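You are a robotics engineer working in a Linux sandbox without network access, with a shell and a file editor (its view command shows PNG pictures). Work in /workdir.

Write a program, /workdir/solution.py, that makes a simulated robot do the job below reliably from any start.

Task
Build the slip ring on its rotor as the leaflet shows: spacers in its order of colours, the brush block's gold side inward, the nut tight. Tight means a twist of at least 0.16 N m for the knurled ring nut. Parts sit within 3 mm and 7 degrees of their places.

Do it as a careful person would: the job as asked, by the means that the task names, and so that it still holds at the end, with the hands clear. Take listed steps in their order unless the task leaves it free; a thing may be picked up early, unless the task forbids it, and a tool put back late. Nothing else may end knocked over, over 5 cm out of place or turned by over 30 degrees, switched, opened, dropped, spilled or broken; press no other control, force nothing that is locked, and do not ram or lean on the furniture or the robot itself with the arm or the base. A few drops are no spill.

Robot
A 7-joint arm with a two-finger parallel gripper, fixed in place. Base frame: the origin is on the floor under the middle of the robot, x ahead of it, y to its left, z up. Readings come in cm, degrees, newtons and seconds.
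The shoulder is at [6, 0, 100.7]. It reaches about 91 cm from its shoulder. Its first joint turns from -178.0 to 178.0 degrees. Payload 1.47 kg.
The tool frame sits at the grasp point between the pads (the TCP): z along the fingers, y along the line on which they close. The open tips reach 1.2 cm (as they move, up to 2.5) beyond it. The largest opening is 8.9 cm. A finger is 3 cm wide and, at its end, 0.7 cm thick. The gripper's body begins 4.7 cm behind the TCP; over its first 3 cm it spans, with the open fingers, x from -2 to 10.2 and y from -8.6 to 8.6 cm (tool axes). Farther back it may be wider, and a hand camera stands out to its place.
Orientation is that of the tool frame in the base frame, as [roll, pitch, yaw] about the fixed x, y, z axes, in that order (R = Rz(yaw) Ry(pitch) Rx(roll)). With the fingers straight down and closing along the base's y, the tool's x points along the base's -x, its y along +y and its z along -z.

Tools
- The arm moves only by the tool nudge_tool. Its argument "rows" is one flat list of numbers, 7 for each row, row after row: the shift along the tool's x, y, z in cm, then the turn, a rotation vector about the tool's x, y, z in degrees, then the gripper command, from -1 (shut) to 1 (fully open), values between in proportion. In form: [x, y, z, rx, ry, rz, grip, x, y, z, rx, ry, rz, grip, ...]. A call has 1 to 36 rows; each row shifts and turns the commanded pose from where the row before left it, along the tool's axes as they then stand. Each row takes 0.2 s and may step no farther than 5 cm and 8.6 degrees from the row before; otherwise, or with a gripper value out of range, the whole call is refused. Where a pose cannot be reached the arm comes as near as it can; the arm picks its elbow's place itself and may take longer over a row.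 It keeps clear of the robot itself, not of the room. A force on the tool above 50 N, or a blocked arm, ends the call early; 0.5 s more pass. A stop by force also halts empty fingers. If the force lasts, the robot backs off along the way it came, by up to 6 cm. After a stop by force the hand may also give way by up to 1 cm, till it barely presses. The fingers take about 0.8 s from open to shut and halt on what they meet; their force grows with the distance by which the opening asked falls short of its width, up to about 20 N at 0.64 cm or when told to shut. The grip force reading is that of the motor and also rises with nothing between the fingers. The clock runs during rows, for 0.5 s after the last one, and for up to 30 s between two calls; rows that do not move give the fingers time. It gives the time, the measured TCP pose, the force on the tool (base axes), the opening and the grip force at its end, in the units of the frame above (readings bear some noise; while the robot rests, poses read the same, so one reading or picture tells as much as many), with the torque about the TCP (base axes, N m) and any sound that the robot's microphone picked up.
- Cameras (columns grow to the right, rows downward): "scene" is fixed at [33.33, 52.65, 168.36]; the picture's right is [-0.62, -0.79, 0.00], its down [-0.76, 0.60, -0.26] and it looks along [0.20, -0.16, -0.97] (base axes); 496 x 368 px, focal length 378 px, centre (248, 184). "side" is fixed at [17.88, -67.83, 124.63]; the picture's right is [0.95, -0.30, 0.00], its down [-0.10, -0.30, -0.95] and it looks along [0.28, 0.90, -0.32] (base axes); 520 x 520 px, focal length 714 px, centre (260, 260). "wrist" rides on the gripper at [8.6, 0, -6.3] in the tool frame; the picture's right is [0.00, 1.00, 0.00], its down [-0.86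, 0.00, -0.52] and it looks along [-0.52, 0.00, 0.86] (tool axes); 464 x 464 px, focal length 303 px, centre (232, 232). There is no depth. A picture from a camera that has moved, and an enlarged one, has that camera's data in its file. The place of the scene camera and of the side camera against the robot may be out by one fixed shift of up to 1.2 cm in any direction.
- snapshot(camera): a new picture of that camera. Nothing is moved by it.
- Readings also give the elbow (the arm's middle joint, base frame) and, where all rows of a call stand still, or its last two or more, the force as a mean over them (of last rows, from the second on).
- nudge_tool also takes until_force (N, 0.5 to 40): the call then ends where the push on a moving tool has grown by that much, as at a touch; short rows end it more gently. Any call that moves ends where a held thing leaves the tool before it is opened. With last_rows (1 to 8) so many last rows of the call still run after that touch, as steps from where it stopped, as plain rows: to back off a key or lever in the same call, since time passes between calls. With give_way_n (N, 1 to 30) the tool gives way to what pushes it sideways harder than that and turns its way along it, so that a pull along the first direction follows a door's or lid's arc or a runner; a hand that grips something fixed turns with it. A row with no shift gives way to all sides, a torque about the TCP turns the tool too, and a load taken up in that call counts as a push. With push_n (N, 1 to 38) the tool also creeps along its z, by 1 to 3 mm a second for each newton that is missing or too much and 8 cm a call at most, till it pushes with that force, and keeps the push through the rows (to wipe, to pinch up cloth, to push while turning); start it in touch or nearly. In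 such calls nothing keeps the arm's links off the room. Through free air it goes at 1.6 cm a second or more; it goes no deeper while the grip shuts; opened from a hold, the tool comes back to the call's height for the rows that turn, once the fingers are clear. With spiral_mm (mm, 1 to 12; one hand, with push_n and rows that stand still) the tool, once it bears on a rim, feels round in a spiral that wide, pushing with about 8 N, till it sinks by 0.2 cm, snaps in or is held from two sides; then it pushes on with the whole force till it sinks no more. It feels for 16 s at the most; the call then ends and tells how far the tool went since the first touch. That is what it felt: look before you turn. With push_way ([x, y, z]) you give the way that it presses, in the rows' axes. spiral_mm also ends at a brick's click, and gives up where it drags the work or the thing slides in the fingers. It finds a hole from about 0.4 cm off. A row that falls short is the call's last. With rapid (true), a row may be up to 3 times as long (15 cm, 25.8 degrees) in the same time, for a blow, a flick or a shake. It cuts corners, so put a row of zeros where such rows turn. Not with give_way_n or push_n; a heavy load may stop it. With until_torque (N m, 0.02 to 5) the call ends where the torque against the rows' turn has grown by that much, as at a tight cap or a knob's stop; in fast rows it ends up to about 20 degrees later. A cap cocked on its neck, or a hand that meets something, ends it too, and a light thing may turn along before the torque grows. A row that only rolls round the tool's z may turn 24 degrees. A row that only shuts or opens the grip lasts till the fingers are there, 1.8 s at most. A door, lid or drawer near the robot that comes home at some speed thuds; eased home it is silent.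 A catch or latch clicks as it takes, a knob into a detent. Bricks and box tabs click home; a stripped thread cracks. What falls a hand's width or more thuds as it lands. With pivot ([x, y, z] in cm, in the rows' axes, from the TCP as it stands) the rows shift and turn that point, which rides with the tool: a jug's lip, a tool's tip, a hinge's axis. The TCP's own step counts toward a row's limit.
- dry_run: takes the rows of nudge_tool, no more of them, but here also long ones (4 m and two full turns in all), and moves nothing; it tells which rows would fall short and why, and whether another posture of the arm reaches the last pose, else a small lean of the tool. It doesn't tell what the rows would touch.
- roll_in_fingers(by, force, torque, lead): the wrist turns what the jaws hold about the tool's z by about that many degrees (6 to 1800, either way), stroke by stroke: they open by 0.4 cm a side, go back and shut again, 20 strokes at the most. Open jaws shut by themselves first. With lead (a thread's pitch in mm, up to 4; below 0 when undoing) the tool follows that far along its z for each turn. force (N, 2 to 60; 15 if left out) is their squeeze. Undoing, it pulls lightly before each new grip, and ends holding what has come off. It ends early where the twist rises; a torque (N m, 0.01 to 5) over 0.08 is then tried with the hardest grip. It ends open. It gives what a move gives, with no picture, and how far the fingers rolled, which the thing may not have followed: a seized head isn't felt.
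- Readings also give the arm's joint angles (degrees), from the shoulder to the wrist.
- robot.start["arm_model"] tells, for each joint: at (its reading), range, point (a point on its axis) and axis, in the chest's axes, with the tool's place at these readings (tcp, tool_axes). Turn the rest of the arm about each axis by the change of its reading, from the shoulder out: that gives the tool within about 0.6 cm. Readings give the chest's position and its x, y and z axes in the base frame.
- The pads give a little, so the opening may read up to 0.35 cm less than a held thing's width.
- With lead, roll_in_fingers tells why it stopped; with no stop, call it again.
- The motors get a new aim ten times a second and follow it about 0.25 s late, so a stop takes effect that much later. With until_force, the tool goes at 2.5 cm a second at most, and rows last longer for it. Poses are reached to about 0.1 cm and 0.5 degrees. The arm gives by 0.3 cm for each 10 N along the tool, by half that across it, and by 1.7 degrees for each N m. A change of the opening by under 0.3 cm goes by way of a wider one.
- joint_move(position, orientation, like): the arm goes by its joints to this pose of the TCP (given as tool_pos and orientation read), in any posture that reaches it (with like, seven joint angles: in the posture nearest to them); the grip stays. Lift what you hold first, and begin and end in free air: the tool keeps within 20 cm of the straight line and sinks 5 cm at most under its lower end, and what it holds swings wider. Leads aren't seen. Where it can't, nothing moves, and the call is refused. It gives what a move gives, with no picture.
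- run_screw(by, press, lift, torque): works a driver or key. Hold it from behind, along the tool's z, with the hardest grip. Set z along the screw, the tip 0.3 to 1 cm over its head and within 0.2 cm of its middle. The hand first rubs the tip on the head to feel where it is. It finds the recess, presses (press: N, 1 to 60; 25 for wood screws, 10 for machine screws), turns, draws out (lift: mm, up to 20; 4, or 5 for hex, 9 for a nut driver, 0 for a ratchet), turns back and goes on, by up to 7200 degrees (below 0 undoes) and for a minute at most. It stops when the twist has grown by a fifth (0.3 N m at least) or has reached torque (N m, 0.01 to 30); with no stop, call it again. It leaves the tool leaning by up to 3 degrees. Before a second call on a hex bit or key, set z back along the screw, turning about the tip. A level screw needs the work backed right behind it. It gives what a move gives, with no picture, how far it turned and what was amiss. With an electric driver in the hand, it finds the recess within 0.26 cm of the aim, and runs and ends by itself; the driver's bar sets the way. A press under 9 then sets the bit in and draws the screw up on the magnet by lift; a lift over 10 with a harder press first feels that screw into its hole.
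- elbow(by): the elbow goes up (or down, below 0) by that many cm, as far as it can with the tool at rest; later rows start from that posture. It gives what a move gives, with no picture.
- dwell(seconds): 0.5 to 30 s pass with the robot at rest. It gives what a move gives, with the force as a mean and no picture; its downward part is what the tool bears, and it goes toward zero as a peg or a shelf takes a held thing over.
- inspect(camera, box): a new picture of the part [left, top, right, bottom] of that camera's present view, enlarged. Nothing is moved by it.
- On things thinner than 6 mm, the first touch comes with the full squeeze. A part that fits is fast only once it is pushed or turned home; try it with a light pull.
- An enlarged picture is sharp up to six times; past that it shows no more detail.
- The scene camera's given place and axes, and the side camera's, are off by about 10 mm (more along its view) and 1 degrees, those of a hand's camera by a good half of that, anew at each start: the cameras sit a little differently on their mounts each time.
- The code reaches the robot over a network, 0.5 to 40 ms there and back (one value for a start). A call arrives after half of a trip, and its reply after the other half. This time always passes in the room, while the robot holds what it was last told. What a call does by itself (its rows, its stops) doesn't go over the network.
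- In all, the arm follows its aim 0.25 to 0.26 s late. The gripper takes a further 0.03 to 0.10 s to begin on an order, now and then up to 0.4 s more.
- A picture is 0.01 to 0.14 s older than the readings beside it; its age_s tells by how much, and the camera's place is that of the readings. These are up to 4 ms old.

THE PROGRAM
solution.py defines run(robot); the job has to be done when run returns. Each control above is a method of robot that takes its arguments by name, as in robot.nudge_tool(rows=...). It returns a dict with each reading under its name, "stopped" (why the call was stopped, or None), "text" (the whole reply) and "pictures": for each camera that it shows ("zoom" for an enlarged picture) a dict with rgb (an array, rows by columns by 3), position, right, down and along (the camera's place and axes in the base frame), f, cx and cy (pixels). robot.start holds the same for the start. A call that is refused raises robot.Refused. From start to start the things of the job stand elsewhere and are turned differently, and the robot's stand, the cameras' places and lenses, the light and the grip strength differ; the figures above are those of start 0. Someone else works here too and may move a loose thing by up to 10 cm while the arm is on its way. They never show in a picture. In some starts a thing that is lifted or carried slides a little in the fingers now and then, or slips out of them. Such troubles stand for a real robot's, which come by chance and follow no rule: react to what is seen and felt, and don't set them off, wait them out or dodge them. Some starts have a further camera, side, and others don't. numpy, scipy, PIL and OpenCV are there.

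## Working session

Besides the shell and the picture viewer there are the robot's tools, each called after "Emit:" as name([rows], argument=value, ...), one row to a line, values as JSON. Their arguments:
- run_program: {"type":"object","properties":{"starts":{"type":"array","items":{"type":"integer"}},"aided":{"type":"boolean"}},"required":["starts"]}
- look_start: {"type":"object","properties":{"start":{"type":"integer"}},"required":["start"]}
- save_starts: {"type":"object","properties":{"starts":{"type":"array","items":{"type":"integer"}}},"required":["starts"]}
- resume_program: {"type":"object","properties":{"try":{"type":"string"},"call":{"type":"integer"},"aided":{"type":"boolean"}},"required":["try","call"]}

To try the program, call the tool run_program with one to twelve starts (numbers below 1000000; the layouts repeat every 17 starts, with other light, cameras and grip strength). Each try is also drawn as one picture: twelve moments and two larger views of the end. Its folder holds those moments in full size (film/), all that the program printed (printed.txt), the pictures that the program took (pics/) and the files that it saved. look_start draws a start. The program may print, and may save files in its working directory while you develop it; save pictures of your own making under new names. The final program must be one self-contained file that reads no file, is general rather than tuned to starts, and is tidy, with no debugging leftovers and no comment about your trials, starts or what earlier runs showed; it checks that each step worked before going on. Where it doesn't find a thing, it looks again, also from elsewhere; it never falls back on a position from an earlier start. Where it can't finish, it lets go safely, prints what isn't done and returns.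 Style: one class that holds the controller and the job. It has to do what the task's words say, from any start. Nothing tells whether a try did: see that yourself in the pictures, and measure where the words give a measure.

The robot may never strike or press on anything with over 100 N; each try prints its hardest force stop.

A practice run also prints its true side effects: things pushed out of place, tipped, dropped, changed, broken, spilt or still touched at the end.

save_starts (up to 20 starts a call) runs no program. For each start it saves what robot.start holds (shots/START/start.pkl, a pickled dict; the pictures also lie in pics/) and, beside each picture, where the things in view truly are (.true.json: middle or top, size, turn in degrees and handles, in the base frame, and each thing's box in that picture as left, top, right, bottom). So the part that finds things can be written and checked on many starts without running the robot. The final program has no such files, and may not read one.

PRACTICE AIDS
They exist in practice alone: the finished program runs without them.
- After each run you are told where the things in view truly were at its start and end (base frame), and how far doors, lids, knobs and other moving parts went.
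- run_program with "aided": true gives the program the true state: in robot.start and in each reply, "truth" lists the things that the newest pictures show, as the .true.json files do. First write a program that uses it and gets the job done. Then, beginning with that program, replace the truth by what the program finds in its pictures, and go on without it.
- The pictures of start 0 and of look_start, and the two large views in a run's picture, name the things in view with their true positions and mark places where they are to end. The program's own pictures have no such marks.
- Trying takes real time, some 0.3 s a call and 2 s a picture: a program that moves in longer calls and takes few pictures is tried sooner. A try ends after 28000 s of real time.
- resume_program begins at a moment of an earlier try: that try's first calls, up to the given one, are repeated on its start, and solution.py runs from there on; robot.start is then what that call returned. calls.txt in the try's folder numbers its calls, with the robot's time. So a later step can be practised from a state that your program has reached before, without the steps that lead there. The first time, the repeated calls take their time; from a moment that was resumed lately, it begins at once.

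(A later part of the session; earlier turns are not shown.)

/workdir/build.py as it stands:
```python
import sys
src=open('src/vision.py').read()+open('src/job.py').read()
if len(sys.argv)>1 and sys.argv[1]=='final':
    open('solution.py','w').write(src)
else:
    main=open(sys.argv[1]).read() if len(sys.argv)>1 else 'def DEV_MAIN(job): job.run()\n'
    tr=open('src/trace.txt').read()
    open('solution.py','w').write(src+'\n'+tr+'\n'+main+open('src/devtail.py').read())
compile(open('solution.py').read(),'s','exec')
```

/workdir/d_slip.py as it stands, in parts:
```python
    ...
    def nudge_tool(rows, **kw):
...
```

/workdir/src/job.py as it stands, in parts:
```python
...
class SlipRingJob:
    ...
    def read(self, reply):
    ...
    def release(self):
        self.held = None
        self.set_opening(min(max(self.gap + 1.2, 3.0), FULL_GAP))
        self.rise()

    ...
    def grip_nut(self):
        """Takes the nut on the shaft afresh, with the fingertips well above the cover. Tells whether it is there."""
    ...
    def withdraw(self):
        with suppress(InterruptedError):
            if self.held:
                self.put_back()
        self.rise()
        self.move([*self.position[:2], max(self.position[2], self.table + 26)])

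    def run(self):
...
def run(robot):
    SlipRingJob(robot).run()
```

Emit:
run_program(starts=[303,304,313,314,315,316,317,320,321,337,354,338])

```text
start 303: the program ran to its end; ended at 814 s after 374 calls; force stops 0; side effects: none; picture: runs/028_start303/film.png
truly, at the start (base frame, cm): ball bearing middle [54.9, -33.6, 74.5], turned 158.0 degrees; red spacer middle [15.4, -42.8, 74.4], turned 117.0 degrees; brass contact ring middle [24.0, -61.9, 74.4], turned 24.0 degrees; purple spacer middle [39.0, -34.6, 74.4], turned -32.0 degrees; brass contact ring middle [28.4, -58.4, 74.4], turned -132.0 degrees; green spacer middle [24.3, -31.0, 74.4], turned -61.0 degrees; brass contact ring middle [44.5, -39.1, 74.4], turned -7.0 degrees; blue spacer middle [47.4, -29.1, 74.4], turned -24.0 degrees; ball bearing middle [16.2, -50.8, 74.5], turned -149.0 degrees; clear housing middle [36.8, -49.3, 77.9], turned -148.0 degrees; orange brush block middle [15.6, -61.8, 77.7], turned -146.0 degrees; end cover middle [4.1, -59.5, 74.4], turned 153.0 degrees; knurled ring nut middle [6.8, -51.5, 74.6], turned 150.0 degrees; slip ring rotor middle [27.9, -44.9, 80.4], turned -135.0 degrees; brush stand middle [15.6, -61.8, 74.9], turned -146.0 degrees; leaflet middle [49.0, -62.0, 87.3], turned -135.0 degrees
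truly, at the end (base frame, cm): ball bearing middle [27.9, -44.9, 83.7], turned -139.0 degrees; red spacer middle [27.9, -44.9, 77.8], turned 133.0 degrees; brass contact ring middle [27.9, -44.9, 80.3], turned 96.0 degrees; purple spacer middle [27.9, -44.9, 79.5], turned -58.0 degrees; brass contact ring middle [28.0, -44.9, 78.6], turned -86.0 degrees; green spacer middle [27.9, -44.9, 81.1], turned -74.0 degrees; brass contact ring middle [27.9, -44.9, 82.0], turned -24.0 degrees; blue spacer middle [27.9, -44.9, 82.8], turned -51.0 degrees; ball bearing middle [28.0, -44.9, 76.9], turned -151.0 degrees; clear housing middle [27.5, -44.5, 80.3], turned -134.0 degrees; orange brush block middle [26.1, -43.1, 80.5], turned -134.0 degrees; end cover middle [28.0, -44.9, 84.7], turned -175.0 degrees; knurled ring nut middle [27.9, -44.9, 85.8], turned -175.0 degrees; slip ring rotor middle [27.9, -44.9, 80.4], turned -133.0 degrees; brush stand middle [15.6, -61.8, 74.9], turned -146.0 degrees; leaflet middle [49.0, -62.0, 87.3], turned -135.0 degrees
The slip ring is built and its nut is tight.

start 304: the program ran to its end; ended at 729 s after 343 calls; force stops 0; side effects: none; picture: runs/028_start304/film.png
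truly, at the start (base frame, cm): ball bearing middle [50.4, 51.5, 74.5], turned 4.0 degrees; red spacer middle [40.1, 49.6, 74.4], turned 85.0 degrees; brass contact ring middle [54.6, 46.5, 74.4], turned 70.0 degrees; purple spacer middle [34.2, 45.3, 74.4], turned 112.0 degrees; brass contact ring middle [27.0, 40.6, 74.4], turned -160.0 degrees; green spacer middle [42.9, 32.4, 74.4], turned 48.0 degrees; brass contact ring middle [59.2, 43.8, 74.4], turned 135.0 degrees; blue spacer middle [66.5, 36.2, 74.4], turned -150.0 degrees; ball bearing middle [40.2, 40.8, 74.5], turned -32.0 degrees; clear housing middle [64.3, 12.9, 77.9], turned -73.0 degrees; orange brush block middle [73.7, 29.0, 77.7], turned -13.0 degrees; end cover middle [55.8, 17.8, 74.4], turned 26.0 degrees; knurled ring nut middle [48.2, 26.2, 74.6], turned 131.0 degrees; scrap tray middle [15.9, 59.0, 75.4], turned -45.0 degrees; black clamp knob middle [4.6, 68.9, 83.2], turned -45.0 degrees; blue contact lid middle [4.6, 68.9, 81.7], turned -45.0 degrees
truly, at the end (base frame, cm): ball bearing middle [52.0, 35.0, 83.7], turned -68.0 degrees; red spacer middle [52.0, 35.0, 77.8], turned 72.0 degrees; brass contact ring middle [52.0, 35.0, 78.6], turned 108.0 degrees; purple spacer middle [52.0, 35.0, 79.5], turned 93.0 degrees; brass contact ring middle [52.0, 35.0, 82.0], turned 178.0 degrees; green spacer middle [52.0, 35.0, 81.1], turned 25.0 degrees; brass contact ring middle [52.0, 35.0, 80.3], turned -173.0 degrees; blue spacer middle [52.0, 35.0, 82.8], turned -112.0 degrees; ball bearing middle [52.0, 35.0, 76.9], turned -44.0 degrees; clear housing middle [51.6, 34.6, 80.3], turned -43.0 degrees; orange brush block middle [50.2, 33.1, 80.5], turned -43.0 degrees; end cover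 middle [52.0, 35.0, 84.7], turned 45.0 degrees; knurled ring nut middle [52.0, 35.0, 85.8], turned -76.0 degrees; slip ring rotor middle [52.0, 35.0, 80.4], turned -44.0 degrees; brush stand middle [73.6, 29.0, 74.9], turned -13.0 degrees; leaflet middle [72.0, 52.7, 87.3], turned -43.0 degrees
The slip ring is built and its nut is tight.

start 313: the program ran to its end; ended at 724 s after 336 calls; force stops 0; side effects: none; picture: runs/028_start313/film.png
truly, at the start (base frame, cm): ball bearing middle [27.8, 34.1, 74.5], turned -95.0 degrees; red spacer middle [32.1, 28.5, 74.4], turned 107.0 degrees; brass contact ring middle [22.1, 49.6, 74.4], turned 84.0 degrees; purple spacer middle [36.4, 43.8, 74.4], turned -74.0 degrees; brass contact ring middle [16.9, 37.8, 74.4], turned -17.0 degrees; green spacer middle [8.6, 47.1, 74.4], turned -99.0 degrees; brass contact ring middle [24.1, 55.7, 74.4], turned -86.0 degrees; blue spacer middle [23.3, 42.0, 74.4], turned -143.0 degrees; ball bearing middle [41.0, 47.8, 74.5], turned -111.0 degrees; clear housing middle [41.5, 19.5, 77.9], turned 88.0 degrees; orange brush block middle [54.5, 36.9, 77.7], turned -51.0 degrees; end cover middle [57.1, 26.6, 74.4], turned 57.0 degrees; knurled ring nut middle [44.6, 12.0, 74.6], turned -111.0 degrees; scrap tray middle [1.8, 59.0, 75.4], turned -45.0 degrees; slip ring rotor middle [37.8, 35.0, 80.4], turned -45.0 degrees
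truly, at the end (base frame, cm): ball bearing middle [37.8, 35.0, 76.9], turned -110.0 degrees; red spacer middle [37.8, 35.0, 77.8], turned 59.0 degrees; brass contact ring middle [37.8, 35.0, 78.6], turned 55.0 degrees; purple spacer middle [37.8, 35.0, 79.5], turned -111.0 degrees; brass contact ring middle [37.8, 35.0, 82.0], turned -43.0 degrees; green spacer middle [37.8, 35.0, 81.1], turned -139.0 degrees; brass contact ring middle [37.8, 35.0, 80.3], turned -111.0 degrees; blue spacer middle [37.8, 35.0, 82.8], turned -164.0 degrees; ball bearing middle [37.8, 35.0, 83.7], turned -168.0 degrees; clear housing middle [37.4, 34.6, 80.3], turned -46.0 degrees; orange brush block middle [35.9, 33.2, 80.5], turned -46.0 degrees; end cover middle [37.8, 35.0, 84.7], turned 86.0 degrees; knurled ring nut middle [37.8, 35.0, 85.8], turned -74.0 degrees; slip ring rotor middle [37.8, 35.0, 80.4], turned -45.0 degrees; brush stand middle [54.5, 36.9, 74.9], turned -51.0 degrees; leaflet middle [56.0, 54.3, 87.3], turned -46.0 degrees
The slip ring is built and its nut is tight.

start 314: the program ran to its end; ended at 825 s after 377 calls; force stops 0; side effects: none; picture: runs/028_start314/film.png
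truly, at the start (base frame, cm): ball bearing middle [30.2, 58.1, 74.5], turned -28.0 degrees; red spacer middle [49.1, 23.1, 74.4], turned 12.0 degrees; brass contact ring middle [62.6, 32.7, 74.4], turned 66.0 degrees; purple spacer middle [33.4, 36.6, 74.4], turned 124.0 degrees; brass contact ring middle [38.2, 47.4, 74.4], turned -56.0 degrees; green spacer middle [38.2, 39.6, 74.4], turned -139.0 degrees; brass contact ring middle [44.8, 51.4, 74.4], turned -162.0 degrees; blue spacer middle [43.8, 62.3, 74.4], turned -161.0 degrees; ball bearing middle [29.1, 41.8, 74.5], turned -122.0 degrees; clear housing middle [41.7, 30.8, 77.9], turned 41.0 degrees; orange brush block middle [61.2, 14.2, 77.7], turned -28.0 degrees; end cover middle [76.4, 21.4, 74.4], turned -4.0 degrees; knurled ring nut middle [58.9, 25.9, 74.6], turned -118.0 degrees; slip ring rotor middle [52.0, 35.0, 80.4], turned -45.0 degrees; brush stand middle [61.2, 14.2, 74.9], turned -28.0 degrees
truly, at the end (base frame, cm): ball bearing middle [52.0, 35.0, 83.7], turned -34.0 degrees; red spacer middle [52.0, 35.0, 77.8], turned 28.0 degrees; brass contact ring middle [52.0, 35.0, 78.6], turned 77.0 degrees; purple spacer middle [52.0, 35.0, 79.5], turned 143.0 degrees; brass contact ring middle [52.0, 35.0, 82.0], turned -74.0 degrees; green spacer middle [52.0, 35.0, 81.1], turned 179.0 degrees; brass contact ring middle [52.0, 35.0, 80.3], turned -178.0 degrees; blue spacer middle [52.0, 35.0, 82.8], turned 179.0 degrees; ball bearing middle [52.0, 35.0, 76.9], turned -165.0 degrees; clear housing middle [51.6, 34.6, 80.3], turned -46.0 degrees; orange brush block middle [50.1, 33.2, 80.5], turned -45.0 degrees; end cover middle [52.0, 35.0, 84.7], turned 17.0 degrees; knurled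 ring nut middle [52.0, 35.0, 85.8], turned -99.0 degrees; slip ring rotor middle [52.0, 35.0, 80.4], turned -44.0 degrees; brush stand middle [61.2, 14.2, 74.9], turned -28.0 degrees; leaflet middle [71.8, 53.1, 87.3], turned -45.0 degrees
The slip ring is built and its nut is tight.
injected 25 True

start 315: the program ran to its end; ended at 774 s after 347 calls; force stops 0; side effects: none; picture: runs/028_start315/film.png
truly, at the start (base frame, cm): ball bearing middle [28.7, 44.9, 74.5], turned 36.0 degrees; red spacer middle [13.1, 44.5, 74.4], turned -79.0 degrees; brass contact ring middle [35.5, 24.7, 74.4], turned 105.0 degrees; purple spacer middle [42.2, 28.6, 74.4], turned 151.0 degrees; brass contact ring middle [45.0, 38.1, 74.4], turned -96.0 degrees; green spacer middle [21.3, 41.8, 74.4], turned -37.0 degrees; brass contact ring middle [16.4, 57.2, 74.4], turned 110.0 degrees; blue spacer middle [34.8, 46.5, 74.4], turned -158.0 degrees; ball bearing middle [8.2, 38.7, 74.5], turned 57.0 degrees; clear housing middle [39.7, 19.7, 77.9], turned 47.0 degrees; orange brush block middle [49.1, 27.1, 77.7], turned -40.0 degrees; end cover middle [31.9, 14.7, 74.4], turned 59.0 degrees; knurled ring nut middle [36.0, 39.0, 74.6], turned 44.0 degrees; scrap tray middle [-5.3, 59.0, 75.4], turned -45.0 degrees; black clamp knob middle [-16.6, 68.9, 83.2], turned -45.0 degrees; blue contact lid middle [-16.6, 68.9, 81.7], turned -45.0 degrees
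truly, at the end (base frame, cm): ball bearing middle [30.8, 35.0, 76.9], turned 29.0 degrees; red spacer middle [30.8, 35.1, 77.8], turned -103.0 degrees; brass contact ring middle [30.8, 35.0, 80.3], turned 21.0 degrees; purple spacer middle [30.7, 35.0, 79.5], turned 157.0 degrees; brass contact ring middle [30.8, 35.1, 78.6], turned -28.0 degrees; green spacer middle [30.8, 35.1, 81.1], turned -52.0 degrees; brass contact ring middle [30.8, 35.0, 82.0], turned 107.0 degrees; blue spacer middle [30.7, 35.0, 82.8], turned 158.0 degrees; ball bearing middle [30.8, 35.1, 83.7], turned 26.0 degrees; clear housing middle [30.4, 34.6, 80.3], turned -45.0 degrees; orange brush block middle [28.9, 33.2, 80.5], turned -46.0 degrees; end cover middle [30.8, 35.0, 84.7], turned 84.0 degrees; knurled ring nut middle [30.8, 35.0, 85.8], turned -110.0 degrees; slip ring rotor middle [30.8, 35.0, 80.4], turned -45.0 degrees; brush stand middle [49.1, 27.1, 74.9], turned -41.0 degrees; leaflet middle [50.1, 54.4, 87.3], turned -45.0 degrees
The slip ring is built and its nut is tight.

start 316: the program ran to its end; ended at 762 s after 333 calls; force stops 0; side effects: none; picture: runs/028_start316/film.png
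truly, at the start (base frame, cm): ball bearing middle [34.5, -21.3, 74.5], turned 152.0 degrees; red spacer middle [28.7, -33.1, 74.4], turned 154.0 degrees; brass contact ring middle [37.7, -41.9, 74.4], turned -91.0 degrees; purple spacer middle [20.2, -36.4, 74.4], turned -46.0 degrees; brass contact ring middle [22.6, -31.0, 74.4], turned 123.0 degrees; green spacer middle [41.9, -36.3, 74.4], turned -100.0 degrees; brass contact ring middle [51.3, -29.1, 74.4], turned -59.0 degrees; blue spacer middle [46.8, -23.1, 74.4], turned 33.0 degrees; ball bearing middle [15.1, -43.5, 74.5], turned -54.0 degrees; clear housing middle [33.5, -53.8, 77.9], turned -85.0 degrees; orange brush block middle [17.7, -50.7, 77.7], turned -173.0 degrees; end cover middle [6.7, -60.9, 74.4], turned -32.0 degrees; knurled ring nut middle [5.9, -52.7, 74.6], turned 9.0 degrees; slip ring rotor middle [27.9, -44.9, 80.4], turned -135.0 degrees; scrap tray middle [52.0, -8.8, 75.4], turned -135.0 degrees
truly, at the end (base frame, cm): ball bearing middle [28.0, -44.9, 83.7], turned 125.0 degrees; red spacer middle [27.9, -44.9, 77.8], turned 145.0 degrees; brass contact ring middle [27.9, -45.0, 80.3], turned -152.0 degrees; purple spacer middle [27.9, -44.9, 79.5], turned -29.0 degrees; brass contact ring middle [27.9, -44.9, 78.6], turned 154.0 degrees; green spacer middle [27.9, -44.9, 81.1], turned -118.0 degrees; brass contact ring middle [27.9, -44.9, 82.0], turned -85.0 degrees; blue spacer middle [27.9, -44.9, 82.8], turned -1.0 degrees; ball bearing middle [28.0, -44.9, 76.9], turned 96.0 degrees; clear housing middle [27.6, -44.5, 80.3], turned -135.0 degrees; orange brush block middle [26.1, -43.1, 80.5], turned -135.0 degrees; end cover middle [27.9, -45.0, 84.7], turned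 -7.0 degrees; knurled ring nut middle [27.9, -44.9, 85.8], turned 44.0 degrees; slip ring rotor middle [27.9, -44.9, 80.4], turned -135.0 degrees; brush stand middle [17.7, -50.7, 74.9], turned -173.0 degrees; leaflet middle [44.7, -65.2, 87.3], turned -133.0 degrees
The slip ring is built and its nut is tight.

start 317: the program ran to its end; ended at 931 s after 417 calls; force stops 0; side effects: none; picture: runs/028_start317/film.png
truly, at the start (base frame, cm): ball bearing middle [69.4, 28.0, 74.5], turned 24.0 degrees; red spacer middle [39.8, 60.9, 74.4], turned -125.0 degrees; brass contact ring middle [66.1, 16.5, 74.4], turned 68.0 degrees; purple spacer middle [35.8, 38.1, 74.4], turned -115.0 degrees; brass contact ring middle [39.0, 46.6, 74.4], turned 46.0 degrees; green spacer middle [59.3, 40.9, 74.4], turned 134.0 degrees; brass contact ring middle [47.6, 45.1, 74.4], turned -82.0 degrees; blue spacer middle [33.6, 43.4, 74.4], turned 45.0 degrees; ball bearing middle [60.1, 32.7, 74.5], turned 91.0 degrees; clear housing middle [66.0, 37.9, 77.9], turned -5.0 degrees; orange brush block middle [60.5, 23.9, 77.7], turned -73.0 degrees; end cover middle [64.5, 4.3, 74.4], turned -45.0 degrees; knurled ring nut middle [52.4, 22.7, 74.6], turned 47.0 degrees; scrap tray middle [15.9, 59.0, 75.4], turned -45.0 degrees; black clamp knob middle [4.6, 68.9, 83.2], turned -45.0 degrees; blue contact lid middle [4.6, 68.9, 81.7], turned -45.0 degrees
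truly, at the end (base frame, cm): ball bearing middle [52.0, 35.0, 76.9], turned 40.0 degrees; red spacer middle [52.0, 35.0, 77.8], turned 171.0 degrees; brass contact ring middle [52.0, 35.0, 82.0], turned 102.0 degrees; purple spacer middle [52.0, 35.0, 79.5], turned -42.0 degrees; brass contact ring middle [52.0, 35.0, 80.3], turned 15.0 degrees; green spacer middle [52.0, 35.0, 81.1], turned 6.0 degrees; brass contact ring middle [52.0, 35.0, 78.6], turned -87.0 degrees; blue spacer middle [51.9, 35.0, 82.8], turned 27.0 degrees; ball bearing middle [52.0, 35.0, 83.7], turned 128.0 degrees; clear housing middle [51.6, 34.6, 80.3], turned -44.0 degrees; orange brush block middle [50.2, 33.2, 80.5], turned -44.0 degrees; end cover middle [52.0, 35.0, 84.7], turned -11.0 degrees; knurled ring nut middle [52.0, 35.0, 85.8], turned 63.0 degrees; slip ring rotor middle [52.0, 35.0, 80.4], turned -43.0 degrees; brush stand middle [60.4, 23.9, 74.9], turned -74.0 degrees; leaflet middle [71.3, 54.4, 87.3], turned -45.0 degrees
The slip ring is built and its nut is tight.

start 320: the program ran to its end; ended at 886 s after 401 calls; force stops 0; side effects: none; picture: runs/028_start320/film.png
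truly, at the start (base frame, cm): ball bearing middle [54.9, -33.6, 74.5], turned 158.0 degrees; red spacer middle [15.4, -42.8, 74.4], turned 117.0 degrees; brass contact ring middle [24.0, -61.9, 74.4], turned 24.0 degrees; purple spacer middle [39.0, -34.6, 74.4], turned -32.0 degrees; brass contact ring middle [28.4, -58.4, 74.4], turned -132.0 degrees; green spacer middle [24.3, -31.0, 74.4], turned -61.0 degrees; brass contact ring middle [44.5, -39.1, 74.4], turned -7.0 degrees; blue spacer middle [47.4, -29.1, 74.4], turned -24.0 degrees; ball bearing middle [16.2, -50.8, 74.5], turned -149.0 degrees; clear housing middle [36.8, -49.3, 77.9], turned -148.0 degrees; orange brush block middle [15.6, -61.8, 77.7], turned -146.0 degrees; end cover middle [4.1, -59.5, 74.4], turned 153.0 degrees; knurled ring nut middle [6.8, -51.5, 74.6], turned 150.0 degrees; slip ring rotor middle [27.9, -44.9, 80.4], turned -135.0 degrees; scrap tray middle [52.0, -8.8, 75.4], turned -135.0 degrees; leaflet middle [49.0, -62.0, 87.3], turned -135.0 degrees
truly, at the end (base frame, cm): ball bearing middle [27.9, -44.9, 76.9], turned -152.0 degrees; red spacer middle [27.9, -44.9, 77.8], turned 129.0 degrees; brass contact ring middle [27.9, -44.9, 80.3], turned -173.0 degrees; purple spacer middle [27.9, -44.9, 79.5], turned -45.0 degrees; brass contact ring middle [27.9, -44.9, 78.6], turned -90.0 degrees; green spacer middle [27.9, -44.9, 81.1], turned -72.0 degrees; brass contact ring middle [27.9, -44.9, 82.0], turned -21.0 degrees; blue spacer middle [27.9, -44.9, 82.8], turned -50.0 degrees; ball bearing middle [27.9, -44.9, 83.7], turned 114.0 degrees; clear housing middle [27.5, -44.5, 80.3], turned -135.0 degrees; orange brush block middle [26.1, -43.1, 80.5], turned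 -136.0 degrees; end cover middle [27.9, -44.9, 84.7], turned -177.0 degrees; knurled ring nut middle [27.9, -44.9, 85.8], turned 176.0 degrees; slip ring rotor middle [27.9, -44.9, 80.4], turned -133.0 degrees; brush stand middle [15.6, -61.8, 74.9], turned -146.0 degrees; leaflet middle [49.0, -62.0, 87.3], turned -135.0 degrees
The slip ring is built and its nut is tight.
injected 25 True

start 321: the program ran to its end; ended at 734 s after 346 calls; force stops 0; side effects: none; picture: runs/028_start321/film.png
truly, at the start (base frame, cm): ball bearing middle [50.4, 51.5, 74.5], turned 4.0 degrees; red spacer middle [40.1, 49.6, 74.4], turned 85.0 degrees; brass contact ring middle [54.6, 46.5, 74.4], turned 70.0 degrees; purple spacer middle [34.2, 45.3, 74.4], turned 112.0 degrees; brass contact ring middle [27.0, 40.6, 74.4], turned -160.0 degrees; green spacer middle [42.9, 32.4, 74.4], turned 48.0 degrees; brass contact ring middle [59.2, 43.8, 74.4], turned 135.0 degrees; blue spacer middle [66.5, 36.2, 74.4], turned -150.0 degrees; ball bearing middle [40.2, 40.8, 74.5], turned -32.0 degrees; clear housing middle [64.3, 12.9, 77.9], turned -73.0 degrees; orange brush block middle [73.7, 29.0, 77.7], turned -13.0 degrees; end cover middle [55.8, 17.8, 74.4], turned 26.0 degrees; knurled ring nut middle [48.2, 26.2, 74.6], turned 131.0 degrees; blue lead middle [77.1, 6.4, 74.2]; slip ring rotor middle [52.0, 35.0, 80.4], turned -45.0 degrees; brush stand middle [73.7, 29.0, 74.9], turned -13.0 degrees
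truly, at the end (base frame, cm): ball bearing middle [52.0, 35.0, 83.7], turned -66.0 degrees; red spacer middle [52.0, 35.0, 77.8], turned 75.0 degrees; brass contact ring middle [52.0, 35.0, 80.3], turned 112.0 degrees; purple spacer middle [52.0, 35.0, 79.5], turned 86.0 degrees; brass contact ring middle [51.9, 35.0, 82.0], turned 177.0 degrees; green spacer middle [52.0, 35.0, 81.1], turned 24.0 degrees; brass contact ring middle [52.0, 35.0, 78.6], turned -179.0 degrees; blue spacer middle [52.0, 35.0, 82.8], turned -115.0 degrees; ball bearing middle [52.0, 35.0, 76.9], turned -42.0 degrees; clear housing middle [51.5, 34.6, 80.3], turned -46.0 degrees; orange brush block middle [50.0, 33.3, 80.5], turned -47.0 degrees; end cover middle [52.0, 35.0, 84.7], turned 43.0 degrees; knurled ring nut middle [52.0, 35.0, 85.8], turned -76.0 degrees; slip ring rotor middle [52.0, 35.0, 80.4], turned -45.0 degrees; brush stand middle [73.7, 29.0, 74.9], turned -13.0 degrees; leaflet middle [72.0, 52.7, 87.3], turned -43.0 degrees
The slip ring is built and its nut is tight.

start 337: the program ran to its end; ended at 955 s after 433 calls; force stops 0; side effects: none; picture: runs/028_start337/film.png
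truly, at the start (base frame, cm): ball bearing middle [54.9, -33.6, 74.5], turned 158.0 degrees; red spacer middle [15.4, -42.8, 74.4], turned 117.0 degrees; brass contact ring middle [24.0, -61.9, 74.4], turned 24.0 degrees; purple spacer middle [39.0, -34.6, 74.4], turned -32.0 degrees; brass contact ring middle [28.4, -58.4, 74.4], turned -132.0 degrees; green spacer middle [24.3, -31.0, 74.4], turned -61.0 degrees; brass contact ring middle [44.5, -39.1, 74.4], turned -7.0 degrees; blue spacer middle [47.4, -29.1, 74.4], turned -24.0 degrees; ball bearing middle [16.2, -50.8, 74.5], turned -149.0 degrees; clear housing middle [36.8, -49.3, 77.9], turned -148.0 degrees; orange brush block middle [15.6, -61.8, 77.7], turned -146.0 degrees; end cover middle [4.1, -59.5, 74.4], turned 153.0 degrees; knurled ring nut middle [6.8, -51.5, 74.6], turned 150.0 degrees; slip ring rotor middle [27.9, -44.9, 80.4], turned -135.0 degrees; leaflet middle [49.0, -62.0, 87.3], turned -135.0 degrees
truly, at the end (base frame, cm): ball bearing middle [27.9, -44.9, 83.7], turned -144.0 degrees; red spacer middle [27.9, -44.9, 77.8], turned 128.0 degrees; brass contact ring middle [27.9, -44.9, 80.3], turned 95.0 degrees; purple spacer middle [27.9, -44.9, 79.5], turned -48.0 degrees; brass contact ring middle [27.9, -44.9, 78.6], turned -78.0 degrees; green spacer middle [27.9, -44.9, 81.1], turned -78.0 degrees; brass contact ring middle [27.9, -44.9, 82.0], turned -126.0 degrees; blue spacer middle [27.9, -44.9, 82.8], turned -52.0 degrees; ball bearing middle [27.9, -44.9, 76.9], turned -154.0 degrees; clear housing middle [27.5, -44.5, 80.3], turned -135.0 degrees; orange brush block middle [26.1, -43.1, 80.5], turned -135.0 degrees; end cover middle [27.9, -44.9, 84.7], turned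 -178.0 degrees; knurled ring nut middle [27.9, -44.9, 85.8], turned 169.0 degrees; slip ring rotor middle [27.9, -44.9, 80.4], turned -135.0 degrees; brush stand middle [15.6, -61.7, 74.9], turned -145.0 degrees; leaflet middle [49.0, -62.0, 87.3], turned -135.0 degrees
The slip ring is built and its nut is tight.
injected -12 True

start 354: the program ran to its end; ended at 697 s after 339 calls; force stops 0; side effects: none; picture: runs/028_start354/film.png
truly, at the start (base frame, cm): ball bearing middle [54.9, -33.6, 74.5], turned 158.0 degrees; red spacer middle [15.4, -42.8, 74.4], turned 117.0 degrees; brass contact ring middle [24.0, -61.9, 74.4], turned 24.0 degrees; purple spacer middle [39.0, -34.6, 74.4], turned -32.0 degrees; brass contact ring middle [28.5, -58.4, 74.4], turned -132.0 degrees; green spacer middle [24.3, -31.0, 74.4], turned -61.0 degrees; brass contact ring middle [44.5, -39.1, 74.4], turned -7.0 degrees; blue spacer middle [47.4, -29.1, 74.4], turned -24.0 degrees; ball bearing middle [16.2, -50.8, 74.5], turned -149.0 degrees; clear housing middle [36.8, -49.3, 77.9], turned -148.0 degrees; orange brush block middle [15.6, -61.8, 77.7], turned -146.0 degrees; end cover middle [4.1, -59.5, 74.4], turned 153.0 degrees; knurled ring nut middle [6.8, -51.5, 74.6], turned 150.0 degrees; scrap tray middle [52.0, -8.8, 75.4], turned -135.0 degrees; black clamp knob middle [61.9, 2.5, 83.2], turned -135.0 degrees; blue contact lid middle [61.9, 2.5, 81.7], turned -135.0 degrees
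truly, at the end (base frame, cm): ball bearing middle [28.0, -44.9, 83.7], turned -148.0 degrees; red spacer middle [28.0, -44.9, 77.8], turned 147.0 degrees; brass contact ring middle [28.0, -44.9, 80.3], turned 95.0 degrees; purple spacer middle [27.9, -44.9, 79.5], turned -48.0 degrees; brass contact ring middle [28.0, -44.9, 78.6], turned -86.0 degrees; green spacer middle [27.9, -44.9, 81.1], turned -74.0 degrees; brass contact ring middle [27.9, -44.9, 82.0], turned -24.0 degrees; blue spacer middle [27.9, -44.9, 82.8], turned -50.0 degrees; ball bearing middle [28.0, -44.9, 76.9], turned -153.0 degrees; clear housing middle [27.6, -44.5, 80.3], turned -135.0 degrees; orange brush block middle [26.1, -43.1, 80.5], turned -133.0 degrees; end cover middle [27.9, -44.9, 84.7], turned -178.0 degrees; knurled ring nut middle [27.9, -44.9, 85.8], turned -176.0 degrees; slip ring rotor middle [27.9, -44.9, 80.4], turned -134.0 degrees; brush stand middle [15.6, -61.8, 74.9], turned -145.0 degrees; leaflet middle [49.0, -62.0, 87.3], turned -135.0 degrees
The slip ring is built and its nut is tight.

start 338: the program ran to its end; ended at 748 s after 345 calls; force stops 0; side effects: none; picture: runs/028_start338/film.png
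truly, at the start (base frame, cm): ball bearing middle [50.4, 51.5, 74.5], turned 4.0 degrees; red spacer middle [40.1, 49.6, 74.4], turned 85.0 degrees; brass contact ring middle [54.6, 46.5, 74.4], turned 70.0 degrees; purple spacer middle [34.2, 45.3, 74.4], turned 112.0 degrees; brass contact ring middle [27.0, 40.6, 74.4], turned -160.0 degrees; green spacer middle [42.9, 32.4, 74.4], turned 48.0 degrees; brass contact ring middle [59.2, 43.8, 74.4], turned 135.0 degrees; blue spacer middle [66.5, 36.2, 74.4], turned -150.0 degrees; ball bearing middle [40.2, 40.8, 74.5], turned -32.0 degrees; clear housing middle [64.3, 12.9, 77.9], turned -73.0 degrees; orange brush block middle [73.7, 29.0, 77.7], turned -13.0 degrees; end cover middle [55.8, 17.8, 74.4], turned 26.0 degrees; knurled ring nut middle [48.2, 26.2, 74.6], turned 131.0 degrees; slip ring rotor middle [52.0, 35.0, 80.4], turned -45.0 degrees; scrap tray middle [15.9, 59.0, 75.4], turned -45.0 degrees
truly, at the end (base frame, cm): ball bearing middle [51.9, 35.0, 83.7], turned -67.0 degrees; red spacer middle [52.0, 35.0, 77.8], turned 64.0 degrees; brass contact ring middle [52.0, 35.0, 80.3], turned 113.0 degrees; purple spacer middle [52.0, 35.0, 79.5], turned 89.0 degrees; brass contact ring middle [52.0, 35.0, 82.0], turned 176.0 degrees; green spacer middle [51.9, 35.0, 81.1], turned 23.0 degrees; brass contact ring middle [51.9, 35.0, 78.6], turned 173.0 degrees; blue spacer middle [51.9, 35.0, 82.8], turned -115.0 degrees; ball bearing middle [52.0, 35.0, 76.9], turned -48.0 degrees; clear housing middle [51.5, 34.5, 80.3], turned -45.0 degrees; orange brush block middle [50.1, 33.1, 80.5], turned -45.0 degrees; end cover middle [52.0, 35.0, 84.7], turned 43.0 degrees; knurled ring nut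 middle [52.0, 35.0, 85.8], turned -73.0 degrees; slip ring rotor middle [52.0, 35.0, 80.4], turned -46.0 degrees; brush stand middle [73.8, 29.0, 74.9], turned -13.0 degrees; leaflet middle [72.0, 52.7, 87.3], turned -43.0 degrees
The slip ring is built and its nut is tight.
```

```bash
cd /workdir; N=14 python3 lg.py 028; for r in 314 320 337; do sed -n '/INJECT/,$p' runs/028_start$r/log.txt | grep "roll_\|TURN\|ring_lift" | sed 's/ t[0-9.]* .*fingers/ fingers/' | cut -c1-200; done
```

```text
== 028_start303 ok turns -0.8 -1.1 0.8
 L290 v40 #158 nudge n8  t262.1 [44.46, -39.15, 87.55] [180.0, -0.7, -45.3] gap0.01 stopped in row 8: the held thing left the tool; the commanded pose
 L299 v43 NEW brass [ 43.81 -39.06] 2.6
 L545 v75 #295 nudge n8  t532.3 [4.23, -59.48, 90.68] [179.6, 0.0, -91.9] gap3.09 heard: thud
 L546 v75 #296 nudge n10  t533.3 [6.64, -58.24, 90.73] [-179.7, -0.2, -88.9] gap0.02 stopped in row 3: the held thing left the tool; the commanded pos
 L554 v78 NEW cover [  4.36 -59.24] 2.3
== 028_start304 ok turns 0.8 1.0 0.4
== 028_start313 ok turns 0.4 -1.0 -0.7
 L205 v33 NEW brass [15.93 46.06] 0.8
 L206 v33 take_ring(<brass at=[16.88 37.81 73.98]>) -> False
== 028_start314 ok
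injected 25 True turns -0.5 -0.3 1.4 25.8 25.8 -1.4 -1.3
 nut ['540.0', '540.0', '540.0', '521.0 stopped: the twist at the wrist rose to the torque ask', '11.0 stopped: the twist at the wrist rose to the torque aske', '9.0 stopped: the twist at the wrist rose to the torque asked']
== 028_start315 ok turns -0.1 -0.3 -0.6
 L176 v28 #98 nudge n8  t174.9 [42.15, 28.7, 90.9] [179.7, -0.1, 28.2] gap2.48 heard: thud
 L177 v28 #99 nudge n5  t176.0 [39.39, 30.62, 91.11] [179.8, -0.3, 34.9] gap0.0 stopped in row 3: the held thing left the tool; the commanded pose is 
 L185 v31 NEW purple [41.55 28.36] 2.7; block [53.94 36.08] 0.5
 L234 v38 NEW block [58.52  3.62] 0.6
 L327 v48 HELD brass True [0.02 0.01 2.93] moved [-0.03  0.01  0.37] tilt 0.0 (+0.0) spin -0.0 looks 1 q 0.99
== 028_start316 ok turns 0.0 -0.5 -1.0
 L284 v41 NEW brass [ 44.6  -32.76] 0.8
 L285 v41 take_ring(<brass at=[ 51.29 -29.04  73.93]>) -> False
== 028_start317 ok turns 0.3 -0.4 1.7
 L80 v18 ring_lift(bearing) -> -0.28
 L99 v20 #57 nudge n10  t116.3 [49.98, 39.23, 91.11] [179.9, -5.2, 41.5] gap0.0 heard: thud stopped in row 10: the held thing left the tool; the comm
 L107 v23 ring_lift(red) -> None
 L117 v23 press([51.96 34.97 79.45], 37.26) -> None
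 L123 v26 ring_lift(red) -> None
 L130 v29 NEW red [44.97 50.  ] 2.8
 L230 v41 #135 nudge n8  t260.5 [35.76, 37.96, 90.9] [-180.0, 0.2, 82.3] gap0.01 heard: thud
 L238 v44 NEW purple [36.39 40.97] 2.6
 L301 v52 #175 nudge n6  t343.9 [51.88, 35.18, 91.05] [-179.9, -0.6, 37.6] gap0.0 heard: thud
 L308 v55 ring_lift(brass) -> None
 L315 v55 press([51.96 34.97 80.75], 37.26) -> None
 L321 v58 ring_lift(brass) -> None
 L329 v61 NEW brass [40.94 46.21] 2.5
 L607 v96 HELD block True [0.61 0.01 7.36] moved [-0.19  0.01  0.37] tilt 0.2 (+0.0) spin +0.1 looks 1 q 0.97
== 028_start320 ok
injected 25 True turns -3.8 -0.3 -2.0 -3.3 24.6 24.6 -0.2 -0.0
 nut ['540.0', '540.0', '540.0', '497.0 stopped: the twist at the wrist rose to the torque ask', '2.0 stopped: the twist at the wrist rose to the torque asked', '2.0 stopped: the twist at the wrist rose to the torque asked']
 L60 v16 grasp(([ 16.22 -50.78  76.48], -58.64, 0), 3.20) -> False
 L61 v16 take_ring(<bearing at=[ 16.22 -50.78  73.92]>) -> False
 L141 v25 NEW bearing [ 19.95 -57.87] 0.9
 L374 v51 take_ring(<bearing at=[ 16.22 -50.78  73.92]>) -> False
 L526 v71 #284 nudge n4 {'push_n': 8, 'spiral_mm': 3, } t517.4 [25.45, -42.24, 84.47] [179.7, -0.2, -44.2] gap1.98 the tool went since the first touch
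== 028_start321 ok turns 0.3 -0.8 -1.5
 L170 v29 NEW purple [35.51 38.61] 0.9
 L171 v29 take_ring(<purple at=[34.25 45.27 73.93]>) -> False
== 028_start337 ok
injected -12 True turns 0.1 0.8 2.4 -11.5 -11.5 2.2 1.0
 nut ['540.0', '540.0', '540.0', '540.0', '2.0 stopped: the twist at the wrist rose to the torque asked', '18.0 stopped: the twist at the wrist rose to the torque aske', '9.0 stopped: the twist at the wrist rose to the torque asked']
 L287 v40 #155 nudge n6  t256.6 [27.61, -45.0, 90.82] [-179.8, -0.2, -64.1] gap0.0 heard: thud stopped in row 6: the held thing left the tool; the com
 L294 v43 ring_lift(brass) -> None
 L301 v43 press([ 27.87 -44.88  82.45], -64.03) -> None
 L307 v46 ring_lift(brass) -> None
 L314 v49 NEW brass [ 38.65 -41.14] 2.4
 L414 v61 #229 nudge n10  t398.3 [50.72, -35.49, 90.98] [180.0, -0.2, -39.3] gap0.0 heard: thud stopped in row 3: the held thing left the tool; the co
 L422 v64 NEW bearing [ 54.95 -33.25] 2.4
== 028_start338 ok turns -0.6 -0.5 0.1
 L42 v14 read_leaflet() -> None
== 028_start354 ok turns 0.6 -0.8 -0.0
 L478 v64 HELD block True [0.87 0.02 6.83] moved [-0.31  0.02  0.  ] tilt 0.0 (+0.0) spin -1.1 looks 1 q 0.97
  #343 roll_ n0 {'by': 540, 'force': 15, 'torque': 0.2, 'lead': 1.0} fingers rolled: 11.0 strokes: 2 stopped: the twist at the wrist rose to the torque asked for
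ring_lift(nut) -> 0.16
HOUSING TURN 25.8
HOUSING TURN 25.8
HOUSING TURN -1.4
  #369 roll_ n0 {'by': 540, 'force': 15, 'torque': 0.2, 'lead': 1.0} fingers rolled: 9.0 strokes: 2 stopped: the twist at the wrist rose to the torque asked for
ring_lift(nut) -> 0.11
HOUSING TURN -1.3
  #367 roll_ n0 {'by': 540, 'force': 15, 'torque': 0.2, 'lead': 1.0} fingers rolled: 2.0 strokes: 2 stopped: the twist at the wrist rose to the torque asked for
ring_lift(nut) -> 0.07
HOUSING TURN 24.6
HOUSING TURN 24.6
HOUSING TURN -0.2
  #393 roll_ n0 {'by': 540, 'force': 15, 'torque': 0.2, 'lead': 1.0} fingers rolled: 2.0 strokes: 2 stopped: the twist at the wrist rose to the torque asked for
ring_lift(nut) -> 0.09
HOUSING TURN -0.0
  #399 roll_ n0 {'by': 540, 'force': 15, 'torque': 0.2, 'lead': 1.0} fingers rolled: 18.0 strokes: 2 stopped: the twist at the wrist rose to the torque asked for
ring_lift(nut) -> 0.08
HOUSING TURN -11.5
HOUSING TURN -11.5
HOUSING TURN 2.2
  #425 roll_ n0 {'by': 540, 'force': 15, 'torque': 0.2, 'lead': 1.0} fingers rolled: 9.0 strokes: 2 stopped: the twist at the wrist rose to the torque asked for
ring_lift(nut) -> 0.13
HOUSING TURN 1.0
```

```bash
cd /workdir && cat > d_tight.py <<'E'
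def DEV_MAIN(job):
    job.run()
    if len(job.done) == 13:
        job.stack -= 1.2
        if job.grip_nut():
            r = job.robot._r
            def tz(): return np.mean([r.dwell(seconds=0.5)["ft_torque"][2] for _ in range(2)])
            zero = tz(); way = 1 if int(abs(job.foot[0]) * 1000) % 2 else -1; out = []
            for k in range(20):
                rep = r.nudge_tool(rows=[0, 0, 0, 0, 0, way * (1.0 if k < 12 else 3.0), -1, 0, 0, 0, 0, 0, 0, -1])
                out.append(abs(tz() - zero))
                if out[-1] > 0.3: break
            job.read(rep)
            print("tighter" if way > 0 else "looser", *[f"{x:.2f}"[1:] for x in out])
        job.release(); job.withdraw()
E
python3 build.py d_tight.py
```

```text
(no output)
```

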